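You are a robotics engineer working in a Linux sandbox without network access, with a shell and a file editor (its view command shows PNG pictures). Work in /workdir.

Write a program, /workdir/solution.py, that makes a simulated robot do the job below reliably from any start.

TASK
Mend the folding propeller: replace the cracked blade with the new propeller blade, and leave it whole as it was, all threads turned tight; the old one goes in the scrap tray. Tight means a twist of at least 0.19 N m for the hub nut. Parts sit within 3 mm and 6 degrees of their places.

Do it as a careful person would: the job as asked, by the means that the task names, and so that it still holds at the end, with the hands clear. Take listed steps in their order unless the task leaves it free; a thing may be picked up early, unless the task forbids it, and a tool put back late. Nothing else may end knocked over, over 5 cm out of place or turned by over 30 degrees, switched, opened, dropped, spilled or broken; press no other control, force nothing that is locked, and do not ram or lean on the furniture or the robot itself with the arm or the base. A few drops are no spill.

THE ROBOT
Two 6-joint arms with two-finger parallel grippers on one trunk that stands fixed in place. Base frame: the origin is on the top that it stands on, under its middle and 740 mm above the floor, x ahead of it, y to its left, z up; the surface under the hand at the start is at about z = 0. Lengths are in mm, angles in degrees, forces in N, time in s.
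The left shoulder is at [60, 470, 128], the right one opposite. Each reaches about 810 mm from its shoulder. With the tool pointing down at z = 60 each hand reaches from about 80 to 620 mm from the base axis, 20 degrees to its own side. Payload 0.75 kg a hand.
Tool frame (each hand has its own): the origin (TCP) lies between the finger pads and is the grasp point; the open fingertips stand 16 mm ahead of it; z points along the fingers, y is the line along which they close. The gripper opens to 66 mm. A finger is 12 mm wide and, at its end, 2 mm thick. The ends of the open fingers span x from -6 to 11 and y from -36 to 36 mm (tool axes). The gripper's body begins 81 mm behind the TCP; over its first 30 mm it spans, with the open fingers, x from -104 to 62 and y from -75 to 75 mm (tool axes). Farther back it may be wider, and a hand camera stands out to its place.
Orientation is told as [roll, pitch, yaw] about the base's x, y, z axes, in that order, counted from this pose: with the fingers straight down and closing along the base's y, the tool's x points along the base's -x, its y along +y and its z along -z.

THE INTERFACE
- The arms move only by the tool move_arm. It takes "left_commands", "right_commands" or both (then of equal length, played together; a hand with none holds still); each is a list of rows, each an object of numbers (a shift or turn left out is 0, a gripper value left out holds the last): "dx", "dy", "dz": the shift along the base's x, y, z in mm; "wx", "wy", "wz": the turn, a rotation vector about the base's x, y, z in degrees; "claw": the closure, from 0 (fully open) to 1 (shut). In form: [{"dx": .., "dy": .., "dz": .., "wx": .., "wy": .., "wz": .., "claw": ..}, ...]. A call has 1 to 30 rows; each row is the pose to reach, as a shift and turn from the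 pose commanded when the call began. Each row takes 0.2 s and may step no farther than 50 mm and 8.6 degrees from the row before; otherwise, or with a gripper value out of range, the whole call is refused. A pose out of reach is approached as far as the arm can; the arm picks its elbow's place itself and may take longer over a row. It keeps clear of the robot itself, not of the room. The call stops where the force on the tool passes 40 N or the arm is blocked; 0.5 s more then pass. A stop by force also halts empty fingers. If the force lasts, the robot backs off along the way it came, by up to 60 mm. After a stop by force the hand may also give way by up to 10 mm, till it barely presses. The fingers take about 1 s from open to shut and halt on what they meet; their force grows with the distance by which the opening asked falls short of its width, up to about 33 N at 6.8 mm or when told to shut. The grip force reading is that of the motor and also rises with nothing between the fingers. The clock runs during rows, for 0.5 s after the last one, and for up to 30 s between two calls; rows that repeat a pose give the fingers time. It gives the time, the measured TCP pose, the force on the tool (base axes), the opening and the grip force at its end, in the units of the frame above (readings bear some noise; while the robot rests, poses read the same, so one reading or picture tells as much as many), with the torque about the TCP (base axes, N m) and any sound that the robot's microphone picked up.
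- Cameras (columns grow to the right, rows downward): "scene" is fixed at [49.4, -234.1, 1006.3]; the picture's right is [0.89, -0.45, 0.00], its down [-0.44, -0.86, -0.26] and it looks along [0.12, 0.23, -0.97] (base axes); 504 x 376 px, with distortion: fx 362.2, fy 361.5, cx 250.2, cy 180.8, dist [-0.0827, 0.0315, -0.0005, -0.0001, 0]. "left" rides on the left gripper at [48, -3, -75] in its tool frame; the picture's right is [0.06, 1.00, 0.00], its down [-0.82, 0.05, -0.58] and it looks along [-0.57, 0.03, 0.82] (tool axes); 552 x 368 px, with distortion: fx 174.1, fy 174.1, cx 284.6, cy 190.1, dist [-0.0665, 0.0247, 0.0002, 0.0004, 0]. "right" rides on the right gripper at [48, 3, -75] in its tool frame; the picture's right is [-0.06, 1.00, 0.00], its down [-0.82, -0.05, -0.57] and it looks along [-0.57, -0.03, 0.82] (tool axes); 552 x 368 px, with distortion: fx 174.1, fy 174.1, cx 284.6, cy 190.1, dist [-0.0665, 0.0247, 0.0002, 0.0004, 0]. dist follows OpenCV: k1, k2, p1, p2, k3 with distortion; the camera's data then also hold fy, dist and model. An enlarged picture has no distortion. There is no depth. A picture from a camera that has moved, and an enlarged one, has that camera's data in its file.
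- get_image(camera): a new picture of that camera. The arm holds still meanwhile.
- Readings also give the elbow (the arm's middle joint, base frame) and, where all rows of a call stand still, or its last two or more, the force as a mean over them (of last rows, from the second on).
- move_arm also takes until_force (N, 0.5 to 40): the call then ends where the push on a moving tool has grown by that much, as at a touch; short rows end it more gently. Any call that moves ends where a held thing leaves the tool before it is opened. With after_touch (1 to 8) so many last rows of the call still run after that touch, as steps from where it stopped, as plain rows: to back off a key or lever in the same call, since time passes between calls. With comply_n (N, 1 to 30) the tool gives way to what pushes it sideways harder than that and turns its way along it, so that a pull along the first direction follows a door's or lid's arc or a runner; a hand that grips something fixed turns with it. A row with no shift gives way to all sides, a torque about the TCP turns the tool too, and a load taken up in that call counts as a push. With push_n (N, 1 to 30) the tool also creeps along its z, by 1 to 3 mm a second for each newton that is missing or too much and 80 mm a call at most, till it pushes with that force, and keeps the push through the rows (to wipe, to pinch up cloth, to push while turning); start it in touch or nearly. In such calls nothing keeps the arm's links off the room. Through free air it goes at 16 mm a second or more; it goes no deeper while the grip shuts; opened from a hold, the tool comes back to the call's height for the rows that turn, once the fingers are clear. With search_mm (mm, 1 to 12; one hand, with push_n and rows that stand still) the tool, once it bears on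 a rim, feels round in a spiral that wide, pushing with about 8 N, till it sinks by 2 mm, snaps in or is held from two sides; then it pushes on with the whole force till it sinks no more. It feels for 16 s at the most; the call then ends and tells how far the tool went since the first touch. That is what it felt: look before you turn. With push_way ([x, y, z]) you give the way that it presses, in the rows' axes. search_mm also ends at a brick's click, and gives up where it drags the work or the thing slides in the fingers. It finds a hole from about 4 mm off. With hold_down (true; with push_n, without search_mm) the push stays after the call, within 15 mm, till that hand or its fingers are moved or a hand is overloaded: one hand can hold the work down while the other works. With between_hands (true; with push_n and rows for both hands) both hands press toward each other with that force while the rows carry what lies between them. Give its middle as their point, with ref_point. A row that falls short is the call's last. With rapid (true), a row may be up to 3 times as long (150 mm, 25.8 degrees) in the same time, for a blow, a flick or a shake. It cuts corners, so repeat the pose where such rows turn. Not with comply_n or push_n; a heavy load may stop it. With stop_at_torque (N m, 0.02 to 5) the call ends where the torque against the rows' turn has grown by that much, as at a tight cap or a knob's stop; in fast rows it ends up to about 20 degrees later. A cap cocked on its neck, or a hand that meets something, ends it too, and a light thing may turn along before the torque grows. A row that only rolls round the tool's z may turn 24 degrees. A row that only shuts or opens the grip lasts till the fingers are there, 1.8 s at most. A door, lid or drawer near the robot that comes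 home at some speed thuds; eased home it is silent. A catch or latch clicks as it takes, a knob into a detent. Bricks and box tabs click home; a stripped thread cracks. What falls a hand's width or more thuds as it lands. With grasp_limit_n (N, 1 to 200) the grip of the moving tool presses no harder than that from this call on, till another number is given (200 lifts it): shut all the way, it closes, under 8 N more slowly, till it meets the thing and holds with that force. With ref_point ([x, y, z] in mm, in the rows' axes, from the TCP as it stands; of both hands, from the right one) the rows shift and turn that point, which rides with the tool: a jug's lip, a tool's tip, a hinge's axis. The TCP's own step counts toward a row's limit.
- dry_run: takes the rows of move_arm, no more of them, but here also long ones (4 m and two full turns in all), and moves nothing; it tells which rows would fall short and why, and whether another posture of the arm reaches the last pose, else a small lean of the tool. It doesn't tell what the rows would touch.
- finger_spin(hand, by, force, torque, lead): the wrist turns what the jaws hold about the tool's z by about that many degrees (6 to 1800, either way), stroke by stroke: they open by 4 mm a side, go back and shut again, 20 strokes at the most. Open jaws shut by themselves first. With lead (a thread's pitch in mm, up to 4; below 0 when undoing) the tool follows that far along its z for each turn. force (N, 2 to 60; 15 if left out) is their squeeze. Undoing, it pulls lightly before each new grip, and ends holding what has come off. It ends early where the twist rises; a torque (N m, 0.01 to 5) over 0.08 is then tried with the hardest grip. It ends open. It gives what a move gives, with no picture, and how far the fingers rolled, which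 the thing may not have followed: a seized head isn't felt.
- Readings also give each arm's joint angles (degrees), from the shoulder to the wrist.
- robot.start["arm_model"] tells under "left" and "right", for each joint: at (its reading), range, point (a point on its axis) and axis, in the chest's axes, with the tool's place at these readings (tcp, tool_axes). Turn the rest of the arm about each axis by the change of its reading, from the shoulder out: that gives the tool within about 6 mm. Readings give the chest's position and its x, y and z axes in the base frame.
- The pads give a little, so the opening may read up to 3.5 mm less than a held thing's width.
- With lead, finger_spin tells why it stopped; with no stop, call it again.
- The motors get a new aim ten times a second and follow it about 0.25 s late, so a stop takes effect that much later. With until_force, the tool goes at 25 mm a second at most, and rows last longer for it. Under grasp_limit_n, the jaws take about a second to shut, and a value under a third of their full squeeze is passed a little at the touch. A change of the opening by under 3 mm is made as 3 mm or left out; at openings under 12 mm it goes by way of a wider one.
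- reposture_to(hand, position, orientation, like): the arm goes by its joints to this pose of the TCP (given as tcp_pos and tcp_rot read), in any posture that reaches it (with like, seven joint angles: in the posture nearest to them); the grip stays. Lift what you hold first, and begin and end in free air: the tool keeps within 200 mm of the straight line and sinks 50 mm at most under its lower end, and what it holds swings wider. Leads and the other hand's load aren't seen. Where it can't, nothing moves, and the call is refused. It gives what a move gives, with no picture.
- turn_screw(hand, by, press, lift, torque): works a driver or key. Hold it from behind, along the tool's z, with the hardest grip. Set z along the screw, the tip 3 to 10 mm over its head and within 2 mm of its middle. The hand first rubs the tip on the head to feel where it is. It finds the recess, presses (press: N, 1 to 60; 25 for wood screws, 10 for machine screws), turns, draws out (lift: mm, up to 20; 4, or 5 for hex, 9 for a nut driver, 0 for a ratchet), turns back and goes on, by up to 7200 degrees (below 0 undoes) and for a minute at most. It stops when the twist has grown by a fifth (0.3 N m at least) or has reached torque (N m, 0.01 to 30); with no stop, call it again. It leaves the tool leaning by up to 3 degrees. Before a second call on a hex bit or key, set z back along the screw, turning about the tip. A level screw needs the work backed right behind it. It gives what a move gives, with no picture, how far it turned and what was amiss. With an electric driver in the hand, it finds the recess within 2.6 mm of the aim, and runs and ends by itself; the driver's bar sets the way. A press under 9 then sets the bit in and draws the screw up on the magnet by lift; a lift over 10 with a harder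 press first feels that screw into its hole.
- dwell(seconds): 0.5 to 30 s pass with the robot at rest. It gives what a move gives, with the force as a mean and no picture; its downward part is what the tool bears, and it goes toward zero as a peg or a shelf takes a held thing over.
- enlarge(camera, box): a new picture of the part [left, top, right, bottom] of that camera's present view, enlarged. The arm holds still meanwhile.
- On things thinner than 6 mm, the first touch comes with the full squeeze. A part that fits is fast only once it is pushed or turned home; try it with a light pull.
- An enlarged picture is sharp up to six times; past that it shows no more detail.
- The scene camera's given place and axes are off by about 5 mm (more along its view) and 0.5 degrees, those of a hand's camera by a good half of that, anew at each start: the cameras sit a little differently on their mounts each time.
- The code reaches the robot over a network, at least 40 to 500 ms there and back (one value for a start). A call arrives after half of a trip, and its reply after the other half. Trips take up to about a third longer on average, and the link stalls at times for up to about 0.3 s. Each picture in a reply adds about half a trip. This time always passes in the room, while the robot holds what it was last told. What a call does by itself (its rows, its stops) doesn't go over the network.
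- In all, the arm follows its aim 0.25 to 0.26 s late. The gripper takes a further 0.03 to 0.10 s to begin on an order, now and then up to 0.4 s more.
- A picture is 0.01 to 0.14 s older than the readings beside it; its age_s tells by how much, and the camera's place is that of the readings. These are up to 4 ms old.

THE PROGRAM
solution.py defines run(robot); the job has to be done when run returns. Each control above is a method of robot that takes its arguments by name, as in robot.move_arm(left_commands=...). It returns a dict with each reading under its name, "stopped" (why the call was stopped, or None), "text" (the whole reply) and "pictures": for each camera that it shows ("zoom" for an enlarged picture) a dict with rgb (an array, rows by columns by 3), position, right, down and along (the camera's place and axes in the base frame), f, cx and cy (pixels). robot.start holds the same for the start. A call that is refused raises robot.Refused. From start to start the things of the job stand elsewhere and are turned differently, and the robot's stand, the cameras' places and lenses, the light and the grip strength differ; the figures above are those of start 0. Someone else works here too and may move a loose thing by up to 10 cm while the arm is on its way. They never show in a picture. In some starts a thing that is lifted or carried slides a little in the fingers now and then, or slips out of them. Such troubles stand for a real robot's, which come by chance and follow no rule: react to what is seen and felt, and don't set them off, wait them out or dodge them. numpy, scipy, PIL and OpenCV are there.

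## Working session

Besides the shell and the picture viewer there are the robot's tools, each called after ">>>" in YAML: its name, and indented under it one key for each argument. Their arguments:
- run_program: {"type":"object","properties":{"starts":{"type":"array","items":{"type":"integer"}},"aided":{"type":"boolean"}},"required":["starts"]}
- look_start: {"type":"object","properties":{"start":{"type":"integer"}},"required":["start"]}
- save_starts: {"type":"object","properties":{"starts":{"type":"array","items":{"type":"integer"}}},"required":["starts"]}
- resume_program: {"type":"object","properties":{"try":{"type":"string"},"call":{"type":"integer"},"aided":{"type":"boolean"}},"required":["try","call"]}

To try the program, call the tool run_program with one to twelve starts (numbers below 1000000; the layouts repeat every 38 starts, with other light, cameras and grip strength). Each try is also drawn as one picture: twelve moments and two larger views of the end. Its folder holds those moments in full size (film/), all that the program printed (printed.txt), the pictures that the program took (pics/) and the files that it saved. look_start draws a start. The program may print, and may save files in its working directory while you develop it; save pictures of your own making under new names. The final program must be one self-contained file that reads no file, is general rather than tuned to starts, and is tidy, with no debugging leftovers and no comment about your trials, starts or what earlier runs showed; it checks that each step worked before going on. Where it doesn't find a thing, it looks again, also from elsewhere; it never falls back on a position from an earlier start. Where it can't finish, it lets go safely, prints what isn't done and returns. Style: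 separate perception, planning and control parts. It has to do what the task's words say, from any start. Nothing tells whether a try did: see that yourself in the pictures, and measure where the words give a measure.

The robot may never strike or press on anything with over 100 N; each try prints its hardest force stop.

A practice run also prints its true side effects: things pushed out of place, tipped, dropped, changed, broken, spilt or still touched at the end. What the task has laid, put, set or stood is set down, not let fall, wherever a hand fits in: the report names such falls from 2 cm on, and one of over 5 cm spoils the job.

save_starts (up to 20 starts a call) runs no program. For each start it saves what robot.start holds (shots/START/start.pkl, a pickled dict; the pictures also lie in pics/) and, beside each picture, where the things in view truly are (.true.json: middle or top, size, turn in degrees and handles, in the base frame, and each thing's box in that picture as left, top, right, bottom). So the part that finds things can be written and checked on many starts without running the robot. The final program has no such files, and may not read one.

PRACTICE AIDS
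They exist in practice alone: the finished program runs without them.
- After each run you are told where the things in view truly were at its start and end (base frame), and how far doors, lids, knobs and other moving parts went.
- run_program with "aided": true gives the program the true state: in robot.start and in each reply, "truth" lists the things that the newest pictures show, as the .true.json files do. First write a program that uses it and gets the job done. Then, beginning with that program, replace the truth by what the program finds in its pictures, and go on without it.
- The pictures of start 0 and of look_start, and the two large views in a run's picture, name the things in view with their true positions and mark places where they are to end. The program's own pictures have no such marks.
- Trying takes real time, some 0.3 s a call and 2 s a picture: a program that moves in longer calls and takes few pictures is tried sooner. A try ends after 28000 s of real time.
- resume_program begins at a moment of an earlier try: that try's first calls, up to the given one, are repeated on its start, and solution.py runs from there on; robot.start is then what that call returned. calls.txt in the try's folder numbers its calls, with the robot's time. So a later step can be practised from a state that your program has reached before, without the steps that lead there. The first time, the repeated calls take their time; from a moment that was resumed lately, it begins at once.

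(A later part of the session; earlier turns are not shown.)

>>> run_program:
  starts: [117,118,119,120,121,123,124,125,126,127,128,129]
  aided: true

```text
start 117: the program ran to its end; ended at 523 s after 285 calls; force stops 0; side effects: none; picture: runs/044_start117/film.png
truly, at the start (base frame, mm): propeller blade middle [269.0, 372.0, 28.0], turned -5.0 degrees; propeller blade middle [215.0, 153.0, 49.0], turned 90.0 degrees; clamp bar middle [215.0, 50.0, 57.0], turned -90.0 degrees; spinner middle [215.0, 50.0, 85.0], turned -90.0 degrees; cracked blade middle [215.0, -53.0, 49.0], turned -90.0 degrees; scrap tray top [247.0, -273.0, 4.0], turned -72.0 degrees; leaflet middle [549.0, 48.0, 133.0], turned -94.0 degrees; blade rest middle [267.0, 372.0, 12.0], turned -95.0 degrees; scrap tray middle [247.0, -273.0, 14.0], turned -72.0 degrees; parts bin middle [550.0, 390.0, 30.0], turned -90.0 degrees; copper link middle [-20.0, -150.0, 8.0], turned -90.0 degrees
truly, at the end (base frame, mm): propeller blade middle [269.0, 372.0, 28.0], turned -5.0 degrees; propeller blade middle [215.0, 153.0, 49.0], turned 90.0 degrees; clamp bar middle [303.0, 211.0, 5.0], turned -90.0 degrees; hub nut middle [126.0, 148.0, 8.0], turned 16.0 degrees; spinner middle [304.0, 110.0, 23.0], turned -90.0 degrees; cracked blade middle [247.0, -272.0, 8.0], turned -162.0 degrees; scrap tray top [247.0, -273.0, 4.0], turned -72.0 degrees; blade rest middle [267.0, 372.0, 12.0], turned -95.0 degrees; parts bin middle [550.0, 390.0, 30.0], turned -90.0 degrees; parts bin middle [550.0, 560.0, 30.0], turned -90.0 degrees; scrap tray middle [247.0, -273.0, 14.0], turned -72.0 degrees; field case middle [570.0, -380.0, 38.0], turned -90.0 degrees
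Could not fit the new blade: the left arm did not get there: out of reach.
Could not fit the new blade: the left arm did not get there: out of reach.
Could not fit the new blade: the left arm did not get there: out of reach.
Could not fit the new blade: the left arm did not get there: out of reach.
Could not fit the new blade: the left arm did not get there: out of reach.
Could not fit the new blade: the left arm did not get there: out of reach.
Could not fit the new blade: the left arm did not get there: out of reach.
Not done: fit the new blade; keep the good blade in its place; fit the clamp bar; start the hub nut; turn the hub nut tight; press the spinner on.

start 118: the program ran to its end; ended at 483 s after 273 calls; force stops 0; side effects: none; picture: runs/044_start118/film.png
truly, at the start (base frame, mm): propeller blade middle [288.0, 428.0, 28.0], turned 15.0 degrees; propeller blade middle [215.0, 203.0, 49.0], turned 90.0 degrees; clamp bar middle [215.0, 100.0, 57.0], turned -90.0 degrees; spinner middle [215.0, 100.0, 85.0], turned -90.0 degrees; cracked blade middle [215.0, -3.0, 49.0], turned -90.0 degrees; scrap tray top [227.0, -221.0, 4.0], turned -127.0 degrees; field case middle [570.0, -330.0, 38.0], turned -90.0 degrees; scrap tray middle [227.0, -221.0, 14.0], turned -127.0 degrees; blade rest middle [286.0, 427.0, 12.0], turned -75.0 degrees; leaflet middle [497.0, 100.0, 133.0], turned -99.0 degrees; parts bin middle [550.0, 440.0, 30.0], turned -90.0 degrees
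truly, at the end (base frame, mm): propeller blade middle [288.0, 428.0, 28.0], turned 15.0 degrees; propeller blade middle [215.0, 203.0, 49.0], turned 90.0 degrees; clamp bar middle [305.0, 199.0, 5.0], turned -90.0 degrees; hub nut middle [125.0, 160.0, 8.0], turned 41.0 degrees; spinner middle [305.0, 100.0, 23.0], turned -90.0 degrees; cracked blade middle [228.0, -221.0, 8.0], turned -38.0 degrees; scrap tray top [227.0, -221.0, 4.0], turned -127.0 degrees; blade rest middle [286.0, 427.0, 12.0], turned -75.0 degrees; parts bin middle [550.0, 440.0, 30.0], turned -90.0 degrees; parts bin middle [550.0, 610.0, 30.0], turned -90.0 degrees; field case middle [570.0, -330.0, 38.0], turned -90.0 degrees; scrap tray middle [227.0, -221.0, 14.0], turned -127.0 degrees; leaflet middle [497.0, 100.0, 133.0], turned -99.0 degrees
Could not fit the new blade: the left arm did not get there: out of reach.
Could not fit the new blade: the left arm did not get there: out of reach.
Could not fit the new blade: the left arm did not get there: out of reach.
Could not fit the new blade: the left arm did not get there: out of reach.
Could not fit the new blade: the left arm did not get there: out of reach.
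Could not fit the new blade: the left arm did not get there: out of reach.
Could not fit the new blade: the left arm did not get there: out of reach.
Not done: fit the new blade; keep the good blade in its place; fit the clamp bar; start the hub nut; turn the hub nut tight; press the spinner on.

start 119: the program ran to its end; ended at 949 s after 511 calls; force stops 0; side effects: none; picture: runs/044_start119/film.png
truly, at the start (base frame, mm): propeller blade middle [123.0, 297.0, 28.0], turned 9.0 degrees; propeller blade middle [165.0, 103.0, 49.0], turned 90.0 degrees; clamp bar middle [165.0, 0.0, 57.0], turned -90.0 degrees; spinner middle [165.0, 0.0, 85.0], turned -90.0 degrees; cracked blade middle [165.0, -103.0, 49.0], turned -90.0 degrees; scrap tray top [144.0, -268.0, 4.0], turned -120.0 degrees; leaflet middle [446.0, -10.0, 133.0], turned -88.0 degrees; blade rest middle [121.0, 297.0, 12.0], turned -81.0 degrees; parts bin middle [500.0, 340.0, 30.0], turned -90.0 degrees; scrap tray middle [144.0, -268.0, 14.0], turned -120.0 degrees; field case middle [520.0, -430.0, 38.0], turned -90.0 degrees
truly, at the end (base frame, mm): propeller blade middle [165.0, -103.0, 49.0], turned -90.0 degrees; propeller blade middle [165.0, 103.0, 49.0], turned 90.0 degrees; clamp bar middle [166.0, 0.0, 57.0], turned -90.0 degrees; spinner middle [165.0, 0.0, 85.0], turned -90.0 degrees; cracked blade middle [148.0, -264.0, 8.0], turned -31.0 degrees; scrap tray top [144.0, -268.0, 4.0], turned -120.0 degrees; field case middle [520.0, -430.0, 38.0], turned -90.0 degrees; parts bin middle [500.0, 510.0, 30.0], turned -90.0 degrees; parts bin middle [500.0, 340.0, 30.0], turned -90.0 degrees; blade rest middle [121.0, 297.0, 12.0], turned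 -81.0 degrees; scrap tray middle [144.0, -268.0, 14.0], turned -120.0 degrees
The propeller is mended.

start 120: the program ran to its end; ended at 753 s after 498 calls; force stops 0; side effects: none; picture: runs/044_start120/film.png
truly, at the start (base frame, mm): propeller blade middle [254.0, 351.0, 28.0], turned 16.0 degrees; propeller blade middle [165.0, 203.0, 49.0], turned 90.0 degrees; clamp bar middle [165.0, 100.0, 57.0], turned -90.0 degrees; spinner middle [165.0, 100.0, 85.0], turned -90.0 degrees; cracked blade middle [165.0, -3.0, 49.0], turned -90.0 degrees; scrap tray top [254.0, -230.0, 4.0], turned -79.0 degrees; field case middle [520.0, -330.0, 38.0], turned -90.0 degrees; parts bin middle [500.0, 440.0, 30.0], turned -90.0 degrees; blade rest middle [252.0, 350.0, 12.0], turned -74.0 degrees; scrap tray middle [254.0, -230.0, 14.0], turned -79.0 degrees; parts bin middle [500.0, 610.0, 30.0], turned -90.0 degrees; leaflet middle [505.0, 80.0, 133.0], turned -87.0 degrees
truly, at the end (base frame, mm): propeller blade middle [165.0, -3.0, 49.0], turned -90.0 degrees; propeller blade middle [165.0, 203.0, 49.0], turned 90.0 degrees; clamp bar middle [165.0, 99.0, 57.0], turned -91.0 degrees; spinner middle [165.0, 100.0, 85.0], turned -90.0 degrees; cracked blade middle [255.0, -227.0, 8.0], turned 11.0 degrees; scrap tray top [254.0, -230.0, 4.0], turned -79.0 degrees; blade rest middle [252.0, 350.0, 12.0], turned -74.0 degrees; parts bin middle [500.0, 440.0, 30.0], turned -90.0 degrees; parts bin middle [500.0, 610.0, 30.0], turned -90.0 degrees; field case middle [520.0, -330.0, 38.0], turned -90.0 degrees; scrap tray middle [254.0, -230.0, 14.0], turned -79.0 degrees
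Could not fit the new blade: the new blade is not where it was.
The propeller is mended.

start 121: the program ran to its end; ended at 908 s after 498 calls; force stops 0; side effects: none; picture: runs/044_start121/film.png
truly, at the start (base frame, mm): propeller blade middle [181.0, 297.0, 28.0], turned 26.0 degrees; propeller blade middle [215.0, 103.0, 49.0], turned 90.0 degrees; clamp bar middle [215.0, 0.0, 57.0], turned -90.0 degrees; spinner middle [215.0, 0.0, 85.0], turned -90.0 degrees; cracked blade middle [215.0, -103.0, 49.0], turned -90.0 degrees; scrap tray top [293.0, -344.0, 4.0], turned -75.0 degrees; leaflet middle [517.0, 2.0, 133.0], turned -98.0 degrees; scrap tray middle [293.0, -344.0, 14.0], turned -75.0 degrees; blade rest middle [179.0, 297.0, 12.0], turned -64.0 degrees; parts bin middle [550.0, 340.0, 30.0], turned -90.0 degrees; field case middle [570.0, -430.0, 38.0], turned -90.0 degrees
truly, at the end (base frame, mm): propeller blade middle [215.0, -103.0, 49.0], turned -90.0 degrees; propeller blade middle [215.0, 103.0, 49.0], turned 90.0 degrees; clamp bar middle [215.0, 0.0, 57.0], turned -90.0 degrees; spinner middle [215.0, 0.0, 85.0], turned -89.0 degrees; cracked blade middle [292.0, -341.0, 8.0], turned 15.0 degrees; scrap tray top [294.0, -344.0, 4.0], turned -75.0 degrees; scrap tray middle [294.0, -344.0, 14.0], turned -75.0 degrees; parts bin middle [550.0, 510.0, 30.0], turned -90.0 degrees; field case middle [570.0, -430.0, 38.0], turned -90.0 degrees; blade rest middle [179.0, 296.0, 12.0], turned -64.0 degrees; parts bin middle [550.0, 340.0, 30.0], turned -90.0 degrees
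The propeller is mended.

start 123: the program ran to its end; ended at 463 s after 256 calls; force stops 0; side effects: none; picture: runs/044_start123/film.png
truly, at the start (base frame, mm): propeller blade middle [202.0, 305.0, 28.0], turned -34.0 degrees; propeller blade middle [215.0, 103.0, 49.0], turned 90.0 degrees; clamp bar middle [215.0, 0.0, 57.0], turned -90.0 degrees; spinner middle [215.0, 0.0, 85.0], turned -90.0 degrees; cracked blade middle [215.0, -103.0, 49.0], turned -90.0 degrees; scrap tray top [247.0, -296.0, 4.0], turned -101.0 degrees; leaflet middle [516.0, -3.0, 133.0], turned -83.0 degrees; scrap tray middle [247.0, -296.0, 14.0], turned -101.0 degrees; blade rest middle [200.0, 306.0, 12.0], turned -124.0 degrees; parts bin middle [550.0, 340.0, 30.0], turned -90.0 degrees; copper link middle [-20.0, -200.0, 8.0], turned -90.0 degrees; field case middle [570.0, -430.0, 38.0], turned -90.0 degrees
truly, at the end (base frame, mm): propeller blade middle [202.0, 305.0, 28.0], turned -34.0 degrees; propeller blade middle [215.0, 103.0, 49.0], turned 90.0 degrees; clamp bar middle [326.0, 201.0, 5.0], turned -90.0 degrees; hub nut middle [121.0, 160.0, 8.0], turned -12.0 degrees; spinner middle [297.0, 122.0, 23.0], turned -90.0 degrees; cracked blade middle [251.0, -290.0, 8.0], turned -11.0 degrees; scrap tray top [247.0, -296.0, 4.0], turned -101.0 degrees; blade rest middle [200.0, 306.0, 12.0], turned -124.0 degrees; scrap tray middle [247.0, -296.0, 14.0], turned -101.0 degrees; parts bin middle [550.0, 510.0, 30.0], turned -90.0 degrees; field case middle [570.0, -430.0, 38.0], turned -90.0 degrees; parts bin middle [550.0, 340.0, 30.0], turned -90.0 degrees
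Could not fit the new blade: the left arm did not get there: out of reach.
Could not fit the new blade: the left arm did not get there: out of reach.
Could not fit the new blade: the left arm did not get there: out of reach.
Could not fit the new blade: the left arm did not get there: out of reach.
Could not fit the new blade: the left arm did not get there: out of reach.
Could not fit the new blade: the left arm did not get there: out of reach.
Could not fit the new blade: the left arm did not get there: out of reach.
Not done: fit the new blade; keep the good blade in its place; fit the clamp bar; start the hub nut; turn the hub nut tight; press the spinner on.

start 124: the program ran to its end; ended at 433 s after 246 calls; force stops 14, the hardest at 62 N; side effects: blade clamp is still touched; picture: runs/044_start124/film.png
truly, at the start (base frame, mm): propeller blade middle [193.0, 237.0, 28.0], turned -7.0 degrees; propeller blade middle [215.0, 53.0, 49.0], turned 90.0 degrees; clamp bar middle [215.0, -50.0, 57.0], turned -90.0 degrees; spinner middle [215.0, -50.0, 85.0], turned -90.0 degrees; cracked blade middle [215.0, -153.0, 49.0], turned -90.0 degrees; scrap tray top [301.0, -392.0, 4.0], turned -79.0 degrees; leaflet middle [433.0, -45.0, 133.0], turned -94.0 degrees; scrap tray middle [301.0, -392.0, 14.0], turned -79.0 degrees; blade rest middle [191.0, 237.0, 12.0], turned -97.0 degrees; field case middle [570.0, -480.0, 38.0], turned -90.0 degrees; copper link middle [-20.0, -250.0, 8.0], turned -90.0 degrees; parts bin middle [550.0, 290.0, 30.0], turned -90.0 degrees
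truly, at the end (base frame, mm): propeller blade middle [193.0, 237.0, 28.0], turned -7.0 degrees; propeller blade middle [215.0, 53.0, 49.0], turned 90.0 degrees; clamp bar middle [318.0, -469.0, 247.0], turned 180.0 degrees; hub nut middle [128.0, -233.0, 8.0], turned 12.0 degrees; spinner middle [128.0, -156.0, 23.0], turned -90.0 degrees; cracked blade middle [215.0, -153.0, 49.0], turned -90.0 degrees; scrap tray top [301.0, -392.0, 4.0], turned -79.0 degrees; scrap tray middle [301.0, -392.0, 14.0], turned -79.0 degrees; field case middle [570.0, -480.0, 38.0], turned -90.0 degrees; parts bin middle [550.0, 460.0, 30.0], turned -90.0 degrees; parts bin middle [550.0, 290.0, 30.0], turned -90.0 degrees; blade rest middle [191.0, 237.0, 12.0], turned -97.0 degrees
 passed its limit at 44 N (the readings are from after the stop); the commanded pose is now the measured one.
Could not take the clamp bar off: the right arm did not get there: stopped in row 3 (right hand): the force on the tool passed its limit at 62 N (the readings are from after the stop); the commanded pose is now the measured one.
Could not take the clamp bar off: the right arm did not get there: stopped in row 2 (right hand): the force on the tool passed its limit at 53 N (the readings are from after the stop); the commanded pose is now the measured one.
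Could not take the clamp bar off: the right arm did not get there: stopped in row 2 (right hand): the force on the tool passed its limit at 49 N (the readings are from after the stop); the commanded pose is now the measured one.
Could not let go: the right arm did not get there: stopped in row 3 (right hand): the force on the tool passed its limit at 59 N (the readings are from after the stop); the commanded pose is now the measured one.
Could not let go: the right arm did not get there: stopped in row 4 (right hand): the force on the tool passed its limit at 47 N (the readings are from after the stop); the commanded pose is now the measured one.
Could not let go: the right arm did not get there: stopped in row 3 (right hand): the force on the tool passed its limit at 52 N (the readings are from after the stop); the commanded pose is now the measured one.
Could not let go: the right arm did not get there: stopped in row 2 (right hand): the force on the tool passed its limit at 51 N (the readings are from after the stop); the commanded pose is now the measured one.
Could not let go: the right arm did not get there: stopped in row 2 (right hand): the force on the tool passed its limit at 52 N (the readings are from after the stop); the commanded pose is now the measured one.
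Could not let go: the right arm did not get there: stopped in row 2 (right hand): the force on the tool passed its limit at 43 N (the readings are from after the stop); the commanded pose is now the measured one.
Could not let go: the right arm did not get there: stopped in row 3 (right hand): the force on the tool passed its limit at 40 N (the readings are from after the stop); the commanded pose is now the measured one.
Not done: take the clamp bar off; put the cracked blade in the scrap tray; fit the new blade; keep the good blade in its place; fit the clamp bar; start the hub nut; turn the hub nut tight; press the spinner on.

start 125: the program ran to its end; ended at 436 s after 235 calls; force stops 5, the hardest at 53 N; side effects: none; picture: runs/044_start125/film.png
truly, at the start (base frame, mm): propeller blade middle [132.0, 295.0, 28.0], turned -5.0 degrees; propeller blade middle [165.0, 103.0, 49.0], turned 90.0 degrees; clamp bar middle [165.0, 0.0, 57.0], turned -90.0 degrees; spinner middle [165.0, 0.0, 85.0], turned -90.0 degrees; cracked blade middle [165.0, -103.0, 49.0], turned -90.0 degrees; scrap tray top [189.0, -308.0, 4.0], turned -94.0 degrees; leaflet middle [438.0, -3.0, 133.0], turned -102.0 degrees; scrap tray middle [189.0, -308.0, 14.0], turned -94.0 degrees; blade rest middle [131.0, 295.0, 12.0], turned -95.0 degrees; parts bin middle [500.0, 340.0, 30.0], turned -90.0 degrees; field case middle [520.0, -430.0, 38.0], turned -90.0 degrees
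truly, at the end (base frame, mm): propeller blade middle [132.0, 295.0, 28.0], turned -5.0 degrees; propeller blade middle [165.0, 103.0, 49.0], turned 90.0 degrees; clamp bar middle [63.0, 167.0, 5.0], turned -89.0 degrees; hub nut middle [255.0, 142.0, 8.0], turned 62.0 degrees; spinner middle [256.0, 62.0, 23.0], turned -90.0 degrees; cracked blade middle [252.0, -135.0, 4.0], turned -91.0 degrees; scrap tray top [192.0, -296.0, 4.0], turned -96.0 degrees; field case middle [520.0, -430.0, 38.0], turned -90.0 degrees; parts bin middle [500.0, 510.0, 30.0], turned -90.0 degrees; scrap tray middle [192.0, -296.0, 14.0], turned -96.0 degrees; parts bin middle [500.0, 340.0, 30.0], turned -90.0 degrees; blade rest middle [131.0, 295.0, 12.0], turned -95.0 degrees
Could not put the cracked blade in the scrap tray: the right arm did not get there: out of reach.
Could not put the cracked blade in the scrap tray: the right arm did not get there: out of reach.
Could not put the cracked blade in the scrap tray: the right arm did not get there: stopped in row 3 (right hand): the force on the tool passed its limit at 40 N (the readings are from after the stop); the commanded pose is now the measured one.
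Could not put the cracked blade in the scrap tray: the right arm did not get there: stopped in row 3 (right hand): the force on the tool passed its limit at 40 N (the readings are from after the stop); the commanded pose is now the measured one.
Could not put the cracked blade in the scrap tray: the right arm did not get there: stopped in row 3 (right hand): the force on the tool passed its limit at 47 N (the readings are from after the stop); the commanded pose is now the measured one.
Could not put the cracked blade in the scrap tray: the right arm did not get there: stopped in row 3 (right hand): the force on the tool passed its limit at 53 N (the readings are from after the stop); the commanded pose is now the measured one.
Could not put the cracked blade in the scrap tray: the right arm did not get there: stopped in row 3 (right hand): the force on the tool passed its limit at 52 N (the readings are from after the stop); the commanded pose is now the measured one.
Not done: put the cracked blade in the scrap tray; fit the new blade; keep the good blade in its place; fit the clamp bar; start the hub nut; turn the hub nut tight; press the spinner on.

start 126: the program ran to its end; ended at 746 s after 490 calls; force stops 0; side effects: none; picture: runs/044_start126/film.png
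truly, at the start (base frame, mm): propeller blade middle [305.0, 370.0, 28.0], turned -11.0 degrees; propeller blade middle [215.0, 153.0, 49.0], turned 90.0 degrees; clamp bar middle [215.0, 50.0, 57.0], turned -90.0 degrees; spinner middle [215.0, 50.0, 85.0], turned -90.0 degrees; cracked blade middle [215.0, -53.0, 49.0], turned -90.0 degrees; scrap tray top [178.0, -285.0, 4.0], turned -94.0 degrees; leaflet middle [468.0, 54.0, 133.0], turned -82.0 degrees; blade rest middle [303.0, 370.0, 12.0], turned -101.0 degrees; parts bin middle [550.0, 390.0, 30.0], turned -90.0 degrees; scrap tray middle [178.0, -285.0, 14.0], turned -94.0 degrees; field case middle [570.0, -380.0, 38.0], turned -90.0 degrees; parts bin middle [550.0, 560.0, 30.0], turned -90.0 degrees; copper link middle [-20.0, -150.0, 8.0], turned -90.0 degrees
truly, at the end (base frame, mm): propeller blade middle [215.0, -53.0, 49.0], turned -90.0 degrees; propeller blade middle [215.0, 153.0, 49.0], turned 90.0 degrees; clamp bar middle [216.0, 50.0, 57.0], turned -90.0 degrees; spinner middle [215.0, 50.0, 85.0], turned -90.0 degrees; cracked blade middle [176.0, -282.0, 8.0], turned 176.0 degrees; scrap tray top [178.0, -285.0, 4.0], turned -94.0 degrees; blade rest middle [303.0, 370.0, 12.0], turned -101.0 degrees; parts bin middle [550.0, 390.0, 30.0], turned -90.0 degrees; parts bin middle [550.0, 560.0, 30.0], turned -90.0 degrees; field case middle [570.0, -380.0, 38.0], turned -90.0 degrees; scrap tray middle [178.0, -285.0, 14.0], turned -94.0 degrees
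The propeller is mended.

start 127: the program ran to its end; ended at 444 s after 277 calls; force stops 0; side effects: none; picture: runs/044_start127/film.png
truly, at the start (base frame, mm): propeller blade middle [254.0, 292.0, 28.0], turned -9.0 degrees; propeller blade middle [165.0, 103.0, 49.0], turned 90.0 degrees; clamp bar middle [165.0, 0.0, 57.0], turned -90.0 degrees; spinner middle [165.0, 0.0, 85.0], turned -90.0 degrees; cracked blade middle [165.0, -103.0, 49.0], turned -90.0 degrees; scrap tray top [174.0, -297.0, 4.0], turned -128.0 degrees; leaflet middle [521.0, 35.0, 133.0], turned -92.0 degrees; blade rest middle [252.0, 293.0, 12.0], turned -99.0 degrees; scrap tray middle [174.0, -297.0, 14.0], turned -128.0 degrees; parts bin middle [500.0, 340.0, 30.0], turned -90.0 degrees
truly, at the end (base frame, mm): propeller blade middle [67.0, 264.0, 2.0], turned 155.0 degrees; propeller blade middle [165.0, 103.0, 49.0], turned 90.0 degrees; clamp bar middle [76.0, 156.0, 5.0], turned -90.0 degrees; hub nut middle [263.0, 136.0, 8.0], turned 6.0 degrees; spinner middle [260.0, 58.0, 23.0], turned -90.0 degrees; cracked blade middle [170.0, -294.0, 8.0], turned -38.0 degrees; scrap tray top [174.0, -297.0, 4.0], turned -128.0 degrees; parts bin middle [500.0, 510.0, 30.0], turned -90.0 degrees; field case middle [520.0, -430.0, 38.0], turned -90.0 degrees; parts bin middle [500.0, 340.0, 30.0], turned -90.0 degrees; blade rest middle [252.0, 293.0, 12.0], turned -99.0 degrees; scrap tray middle [174.0, -297.0, 14.0], turned -128.0 degrees
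Could not take the clamp bar off: the left arm did not get there: stopped in row 15 (left hand): the held thing left the tool; the commanded pose is now the measured one.
Could not fit the new blade: the left hand cannot reach [ 83. 219. 135.].
Could not fit the new blade: the left hand cannot reach [ 83. 220. 136.].
Could not fit the new blade: the left hand cannot reach [ 84. 220. 135.].
Could not fit the new blade: the left hand cannot reach [ 84. 220. 136.].
Could not fit the new blade: the left hand cannot reach [ 83. 220. 135.].
Could not fit the new blade: the left hand cannot reach [ 84. 221. 136.].
Could not fit the new blade: the left hand cannot reach [ 84. 219. 135.].
Not done: fit the new blade; keep the good blade in its place; fit the clamp bar; start the hub nut; turn the hub nut tight; press the spinner on.

start 128: the program ran to its end; ended at 990 s after 572 calls; force stops 0; side effects: none; picture: runs/044_start128/film.png
truly, at the start (base frame, mm): propeller blade middle [152.0, 262.0, 28.0], turned -22.0 degrees; propeller blade middle [165.0, 103.0, 49.0], turned 90.0 degrees; clamp bar middle [165.0, 0.0, 57.0], turned -90.0 degrees; spinner middle [165.0, 0.0, 85.0], turned -90.0 degrees; cracked blade middle [165.0, -103.0, 49.0], turned -90.0 degrees; scrap tray top [132.0, -268.0, 4.0], turned -86.0 degrees; leaflet middle [409.0, 14.0, 133.0], turned -92.0 degrees; blade rest middle [151.0, 263.0, 12.0], turned -112.0 degrees; parts bin middle [500.0, 340.0, 30.0], turned -90.0 degrees; scrap tray middle [132.0, -268.0, 14.0], turned -86.0 degrees; field case middle [520.0, -430.0, 38.0], turned -90.0 degrees
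truly, at the end (base frame, mm): propeller blade middle [165.0, -102.0, 49.0], turned -90.0 degrees; propeller blade middle [165.0, 103.0, 49.0], turned 90.0 degrees; clamp bar middle [165.0, -1.0, 57.0], turned -90.0 degrees; spinner middle [165.0, 0.0, 85.0], turned -90.0 degrees; cracked blade middle [110.0, -279.0, 8.0], turned -178.0 degrees; scrap tray top [111.0, -282.0, 4.0], turned -88.0 degrees; field case middle [520.0, -430.0, 38.0], turned -90.0 degrees; parts bin middle [500.0, 510.0, 30.0], turned -90.0 degrees; parts bin middle [500.0, 340.0, 30.0], turned -90.0 degrees; blade rest middle [151.0, 263.0, 12.0], turned -112.0 degrees; scrap tray middle [111.0, -282.0, 14.0], turned -88.0 degrees
The propeller is mended.

start 129: the program ran to its end; ended at 894 s after 587 calls; force stops 0; side effects: none; picture: runs/044_start129/film.png
truly, at the start (base frame, mm): propeller blade middle [193.0, 238.0, 28.0], turned 4.0 degrees; propeller blade middle [215.0, 103.0, 49.0], turned 90.0 degrees; clamp bar middle [215.0, 0.0, 57.0], turned -90.0 degrees; spinner middle [215.0, 0.0, 85.0], turned -90.0 degrees; cracked blade middle [215.0, -103.0, 49.0], turned -90.0 degrees; scrap tray top [262.0, -284.0, 4.0], turned -104.0 degrees; scrap tray middle [262.0, -284.0, 14.0], turned -104.0 degrees; blade rest middle [192.0, 238.0, 12.0], turned -86.0 degrees; leaflet middle [573.0, 5.0, 133.0], turned -98.0 degrees; parts bin middle [550.0, 340.0, 30.0], turned -90.0 degrees; copper link middle [-20.0, -200.0, 8.0], turned -90.0 degrees; field case middle [570.0, -430.0, 38.0], turned -90.0 degrees
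truly, at the end (base frame, mm): propeller blade middle [215.0, -103.0, 49.0], turned -90.0 degrees; propeller blade middle [215.0, 103.0, 49.0], turned 90.0 degrees; clamp bar middle [216.0, 0.0, 57.0], turned -90.0 degrees; spinner middle [215.0, 0.0, 85.0], turned -91.0 degrees; cracked blade middle [258.0, -286.0, 8.0], turned -14.0 degrees; scrap tray top [262.0, -284.0, 4.0], turned -104.0 degrees; scrap tray middle [262.0, -284.0, 14.0], turned -104.0 degrees; parts bin middle [552.0, 515.0, 30.0], turned -92.0 degrees; field case middle [570.0, -430.0, 38.0], turned -90.0 degrees; parts bin middle [576.0, 372.0, 30.0], turned -98.0 degrees; blade rest middle [191.0, 238.0, 12.0], turned -86.0 degrees
Could not fit the new blade: the new blade is not in the fingers.
The propeller is mended.
```

```bash
cd /workdir; sed -n '/take the clamp bar off/,$p' runs/044_start124/log.txt | grep -v '   fit' | cut -c1-200 | head -60; echo; sed -n '/put the cracked/,$p' runs/044_start125/log.txt | grep -v '   fit' | grep -v 'truth \(clamp\|hub\|spinner\|parts\|field\|leaflet\|blade rest\|copper\|propeller\)'| cut -c1-200 | head -70
```

```text
#105 ===== take the clamp bar off 186.30
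#105 grip clamp bar right [ 3.  0. 18.  0.  0.  0.] [222.43 -39.23  53.     0.     0.    89.77] 15.00
#108 bearing [-0.04  0.39 -0.27 -0.04  0.03  0.01] 0.88 726 [0.06 0.14 0.24 0.14 0.11 0.04]
#111 bearing [ 0.32 -0.74  0.26  0.08  0.03 -0.  ] 0.88 1062 [0.03 0.08 0.08 0.1  0.04 0.03]
#118 shut on clamp bar right [222.75 -35.49  69.86   0.18   0.2   89.49] F [-0.8, 1.8, -0.4] T [-0.17, -0.03, -0.01] w 23.30 g 33.10 t 201.30
#119 lifted right [223.29 -35.29 110.84   0.17   0.2   89.47] F [1.1, 3.0, -7.3] T [0.35, -0.19, -0.02] w 23.30 g 33.20 t 205.20
#121 load clamp bar [ 2.54 -0.06 18.15  0.13  0.65 -0.11] [-1.15 -0.06  1.28 -0.04  0.85  0.17] 0.84 271 [0.05 0.05 0.1  0.43 0.19 0.05]
#121    truth clamp bar [216.0, -49.0, 98.0] -90.00 0
#121 bearing [ 0.01  0.38  0.18 -0.01 -0.05 -0.05] 0.91 401 [0.04 0.12 0.14 0.12 0.09 0.05]
#121 parking clamp bar [-150.   -240.      0.      0.      0.     90.11] [  71.46 -278.62] 14.15
#124 load clamp bar [ 2.43 -0.12 18.21  0.51  0.63 -0.12] [-0.1  -0.05  0.06  0.37 -0.02 -0.02] 0.88 284 [0.04 0.05 0.1  0.43 0.19 0.05]
#124    truth clamp bar [71.0, -297.0, 23.0] -90.00 1
#126 STOPPED move_arm stopped in row 5 (right hand): the force on the tool passed its limit at 44 N (the readings are from after the
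#127 TROUBLE the right arm did not get there: stopped in row 5 (right hand): the force on the tool passed its limit at 44 N (the readings are from after the stop); the commanded pose is now the measur
#127    truth propeller blade [193.0, 237.0, 28.0] -7.00 0
#127    truth propeller blade [215.0, 53.0, 49.0] 90.00 0
#127    truth clamp bar [71.0, -299.0, 5.0] -90.00 0
#127    truth spinner [128.0, -156.0, 23.0] -90.00 0
#127    truth cracked blade [215.0, -153.0, 49.0] -90.00 0
#127    truth copper link [-20.0, -250.0, 8.0] -90.00 0
#127    truth scrap tray [301.0, -392.0, 14.0] -79.00 0
#127    truth parts bin [550.0, 460.0, 30.0] -90.00 0
#127    truth parts bin [550.0, 290.0, 30.0] -90.00 0
#127    truth blade rest [191.0, 237.0, 12.0] -97.00 0
#127    truth leaflet [433.0, -45.0, 133.0] -94.00 0
#130 parking clamp bar [-150.   -240.      0.      0.      0.     90.12] [  71.46 -278.62] 14.15
#133 load clamp bar [ 2.97 -0.14 16.52  0.64  2.09 -0.02] [ 0.54 -0.02 -1.69  0.14  1.46  0.1 ] 0.88 274 [0.04 0.05 0.1  0.45 0.19 0.05]
#133    truth clamp bar [71.0, -298.0, 24.0] -90.00 1
#135 STOPPED move_arm stopped in row 3 (right hand): the force on the tool passed its limit at 47 N (the readings are from after the
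#136 TROUBLE the right arm did not get there: stopped in row 3 (right hand): the force on the tool passed its limit at 47 N (the readings are from after the stop); the commanded pose is now the measur
#136    truth propeller blade [193.0, 237.0, 28.0] -7.00 0
#136    truth propeller blade [215.0, 53.0, 49.0] 90.00 0
#136    truth clamp bar [70.0, -298.0, 5.0] -90.00 0
#136    truth spinner [128.0, -156.0, 23.0] -90.00 0
#136    truth cracked blade [215.0, -153.0, 49.0] -90.00 0
#136    truth copper link [-20.0, -250.0, 8.0] -90.00 0
#136    truth scrap tray [301.0, -392.0, 14.0] -79.00 0
#136    truth parts bin [550.0, 460.0, 30.0] -90.00 0
#136    truth parts bin [550.0, 290.0, 30.0] -90.00 0
#136    truth blade rest [191.0, 237.0, 12.0] -97.00 0
#136    truth leaflet [433.0, -45.0, 133.0] -94.00 0
#139 parking clamp bar [-150.   -240.      0.      0.      0.     90.02] [  71.46 -278.62] 14.15
#142 load clamp bar [ 2.94 -0.11 16.55  0.46  2.53  0.04] [-0.03  0.02  0.04 -0.19  0.44  0.07] 0.90 283 [0.04 0.05 0.1  0.41 0.17 0.06]
#142    truth clamp bar [71.0, -300.0, 21.0] -90.00 0
#144 STOPPED move_arm stopped in row 4 (right hand): the force on the tool passed its limit at 52 N (the readings are from after the
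#145 TROUBLE the right arm did not get there: stopped in row 4 (right hand): the force on the tool passed its limit at 52 N (the readings are from after the stop); the commanded pose is now the measur
#145    truth propeller blade [193.0, 237.0, 28.0] -7.00 0
#145    truth propeller blade [215.0, 53.0, 49.0] 90.00 0
#145    truth clamp bar [71.0, -299.0, 5.0] -90.00 0
#145    truth spinner [128.0, -156.0, 23.0] -90.00 0
#145    truth cracked blade [215.0, -153.0, 49.0] -90.00 0
#145    truth copper link [-20.0, -250.0, 8.0] -90.00 0
#145    truth scrap tray [301.0, -392.0, 14.0] -79.00 0
#145    truth parts bin [550.0, 460.0, 30.0] -90.00 0
#145    truth parts bin [550.0, 290.0, 30.0] -90.00 0
#145    truth blade rest [191.0, 237.0, 12.0] -97.00 0
#145    truth leaflet [433.0, -45.0, 133.0] -94.00 0
#148 parking clamp bar [-150.   -240.      0.      0.      0.     89.96] [  71.46 -278.62] 14.15
#151 load clamp bar [ 2.93 -0.11 16.52  0.43  3.03  0.08] [-0.01  0.   -0.03 -0.03  0.5   0.04] 0.87 277 [0.05 0.05 0.09 0.43 0.17 0.06]
#151    truth clamp bar [72.0, -298.0, 21.0] -90.00 0

#130 ===== put the cracked blade in the scrap tray 239.70
#132 tray 0.77 [ 178. -292.    0.    0.    0.    6.] [ 195.76 -292.61   -0.79   -1.3     0.34   -2.99] 0.54 128 [2.04 1.37 1.86 0.67 0.59 0.52]
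#132 grip cracked blade right [  13.5   -0.    17.5    0.     0.  -180. ] [163.09 -12.42  45.     0.     0.   -88.38] 1.00
#135 bearing [-0.48 -0.26  0.84  0.14 -0.12 -0.06] 0.91 584 [0.07 0.2  0.28 0.12 0.14 0.04]
#138 bearing [ 0.21 -0.93 -0.12 -0.04  0.04 -0.2 ] 0.83 717 [0.03 0.11 0.11 0.08 0.06 0.03]
#144 shut on cracked blade right [164.11 -25.78  61.97  -0.35  -0.29  91.93] F [0.6, 4.9, 1.2] T [-0.39, 0.17, 0.01] w 17.50 g 33.30 t 265.30
#145 lifted right [163.93 -24.23  84.7   -0.22  -0.28  91.93] F [1.0, 1.4, -9.2] T [0.34, -0.18, -0.01] w 17.50 g 32.90 t 267.90
#147 load cracked blade [ -13.33   -0.18   18.28    0.49   -0.27 -179.7 ] [-0.03 -0.18  1.24 -0.15 -0.02 -0.01] 0.74 136 [0.29 0.07 0.33 0.66 0.33 0.09]
#147    truth cracked blade [165.0, -101.0, 72.0] -90.00 0
#147 bearing [-0.19  0.71  1.24 -0.1  -0.03  0.11] 0.72 240 [0.07 0.31 0.28 0.15 0.17 0.05]
#149 tray 0.34 [ 187.76 -300.61    0.      0.      0.    174.  ] [ 186.43 -291.38   -0.18   -0.15    0.17  177.68] 0.71 42 [0.65 1.27 1.98 0.98 0.87 0.42]
#152 load cracked blade [ -13.38   -0.16   18.33    0.59   -0.91 -179.68] [-0.05  0.01  0.05 -0.1   0.64  0.02] 0.85 160 [0.2  0.05 0.23 0.5  0.3  0.08]
#152    truth cracked blade [183.0, -311.0, 25.0] -4.00 0
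#155 TROUBLE the right arm did not get there: out of reach 283.20
#155    truth cracked blade [183.0, -309.0, 8.0] -4.00 0
#155    truth scrap tray [189.0, -307.0, 14.0] -94.00 0
#161 tray 0.31 [ 186.43 -299.38    0.      0.      0.    174.  ] [ 186.75 -290.83   -0.21   -0.1     0.08  177.57] 0.67 37 [0.59 1.43 1.98 0.99 0.92 0.41]
#164 load cracked blade [ -13.06    0.01   18.46    0.84   -1.77 -180.  ] [ 0.32  0.17  0.13 -0.26  0.86 -0.31] 0.88 156 [0.26 0.05 0.29 0.55 0.32 0.07]
#164    truth cracked blade [181.0, -311.0, 21.0] -4.00 1
#167 TROUBLE the right arm did not get there: out of reach 304.80
#167    truth cracked blade [183.0, -309.0, 8.0] -5.00 0
#167    truth scrap tray [189.0, -307.0, 14.0] -94.00 0
#173 tray 0.29 [ 186.75 -298.83    0.      0.      0.    174.  ] [ 187.17 -289.78   -0.22   -0.06    0.01  177.43] 0.67 36 [0.59 1.45 1.98 0.99 0.94 0.41]
#176 load cracked blade [-12.52   0.08  18.31   1.1   -2.98 179.94] [ 0.54  0.07 -0.14 -0.26  1.21 -0.05] 0.90 158 [0.25 0.05 0.29 0.53 0.3  0.07]
#176    truth cracked blade [186.0, -309.0, 22.0] -4.00 1
#178 STOPPED move_arm stopped in row 3 (right hand): the force on the tool passed its limit at 40 N (the readings are from after the
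#179 TROUBLE the right arm did not get there: stopped in row 3 (right hand): the force on the tool passed its limit at 40 N (the readings are from after the stop); the commanded pose is now the measur
#179    truth cracked blade [183.0, -307.0, 8.0] -5.00 0
#179    truth scrap tray [189.0, -305.0, 14.0] -94.00 0
#184 tray 0.27 [ 187.17 -293.78    0.      0.      0.    174.  ] [ 187.31 -287.43   -0.14   -0.09    0.09  177.32] 0.69 36 [0.6  1.42 1.98 0.98 0.8  0.39]
#187 load cracked blade [-11.83   0.03  16.91   1.14  -3.71 179.9 ] [ 0.69 -0.04 -1.4  -0.03  0.73 -0.04] 0.91 138 [0.44 0.06 0.5  0.69 0.38 0.08]
#187    truth cracked blade [182.0, -307.0, 22.0] -4.00 1
#189 STOPPED move_arm stopped in row 3 (right hand): the force on the tool passed its limit at 40 N (the readings are from after the
#190 TROUBLE the right arm did not get there: stopped in row 3 (right hand): the force on the tool passed its limit at 40 N (the readings are from after the stop); the commanded pose is now the measur
#190    truth cracked blade [182.0, -305.0, 8.0] -5.00 1
#190    truth scrap tray [190.0, -302.0, 14.0] -95.00 0
#195 tray 0.26 [ 187.31 -291.43    0.      0.      0.    174.  ] [ 188.72 -284.72   -0.17    0.     -0.14  177.  ] 0.88 45 [0.61 1.48 1.98 0.98 0.76 0.37]
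#198 load cracked blade [-11.43   0.    17.08   0.99  -4.82 179.97] [ 0.4  -0.03  0.16  0.15  1.11  0.06] 0.95 140 [0.42 0.06 0.47 0.66 0.36 0.07]
#198    truth cracked blade [184.0, -304.0, 21.0] -5.00 0
#200 STOPPED move_arm stopped in row 3 (right hand): the force on the tool passed its limit at 47 N (the readings are from after the
#201 TROUBLE the right arm did not get there: stopped in row 3 (right hand): the force on the tool passed its limit at 47 N (the readings are from after the stop); the commanded pose is now the measur
#201    truth cracked blade [185.0, -303.0, 8.0] -5.00 0
#201    truth scrap tray [191.0, -300.0, 14.0] -95.00 0
#206 tray 0.26 [ 188.72 -288.72    0.      0.      0.    174.  ] [ 190.46 -281.84   -0.18    0.12   -0.42  176.79] 0.90 45 [0.65 1.49 1.98 0.97 0.75 0.4 ]
#209 load cracked blade [ -11.32   -0.09   17.41    0.84   -5.75 -179.81] [ 0.11 -0.09  0.33  0.14  0.92  0.2 ] 0.94 140 [0.41 0.06 0.47 0.65 0.35 0.07]
#209    truth cracked blade [186.0, -303.0, 20.0] -5.00 1
#211 STOPPED move_arm stopped in row 3 (right hand): the force on the tool passed its limit at 53 N (the readings are from after the
#212 TROUBLE the right arm did not get there: stopped in row 3 (right hand): the force on the tool passed its limit at 53 N (the readings are from after the stop); the commanded pose is now the measur
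#212    truth cracked blade [186.0, -301.0, 8.0] -5.00 0
#212    truth scrap tray [192.0, -298.0, 14.0] -95.00 0
#217 tray 0.24 [ 190.46 -285.84    0.      0.      0.    174.  ] [ 190.65 -280.82   -0.12    0.11   -0.37  176.47] 0.82 40 [0.68 1.5  1.98 0.97 0.77 0.42]
#220 load cracked blade [ -11.16   -0.12   17.69    0.67   -6.58 -179.7 ] [ 0.16 -0.03  0.28  0.17  0.83  0.1 ] 0.95 139 [0.43 0.06 0.48 0.66 0.35 0.08]
#220    truth cracked blade [186.0, -302.0, 22.0] -6.00 1
#222 STOPPED move_arm stopped in row 3 (right hand): the force on the tool passed its limit at 52 N (the readings are from after the
#223 TROUBLE the right arm did not get there: stopped in row 3 (right hand): the force on the tool passed its limit at 52 N (the readings are from after the stop); the commanded pose is now the measur
#223    truth cracked blade [186.0, -300.0, 8.0] -6.00 0
#223    truth scrap tray [192.0, -297.0, 14.0] -96.00 0
#226 parking cracked blade [ 90.  -60.    0.    0.    0.  -90.3] [254.02 -43.86] 8.76
#229 load cracked blade [ -10.98   -0.16   18.09    0.43   -7.58 -179.67] [ 0.18 -0.04  0.4   0.23  1.01 -0.  ] 0.95 138 [0.43 0.06 0.49 0.65 0.34 0.08]
#229    truth cracked blade [250.0, -136.0, 19.0] -91.00 1
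#231 down right [254.65 -56.43  15.62  -0.5   -7.81  91.73] F [1.4, 1.5, 24.6] T [-0.98, 0.43, 0.3] w 16.50 g 33.30 t 425.20
```

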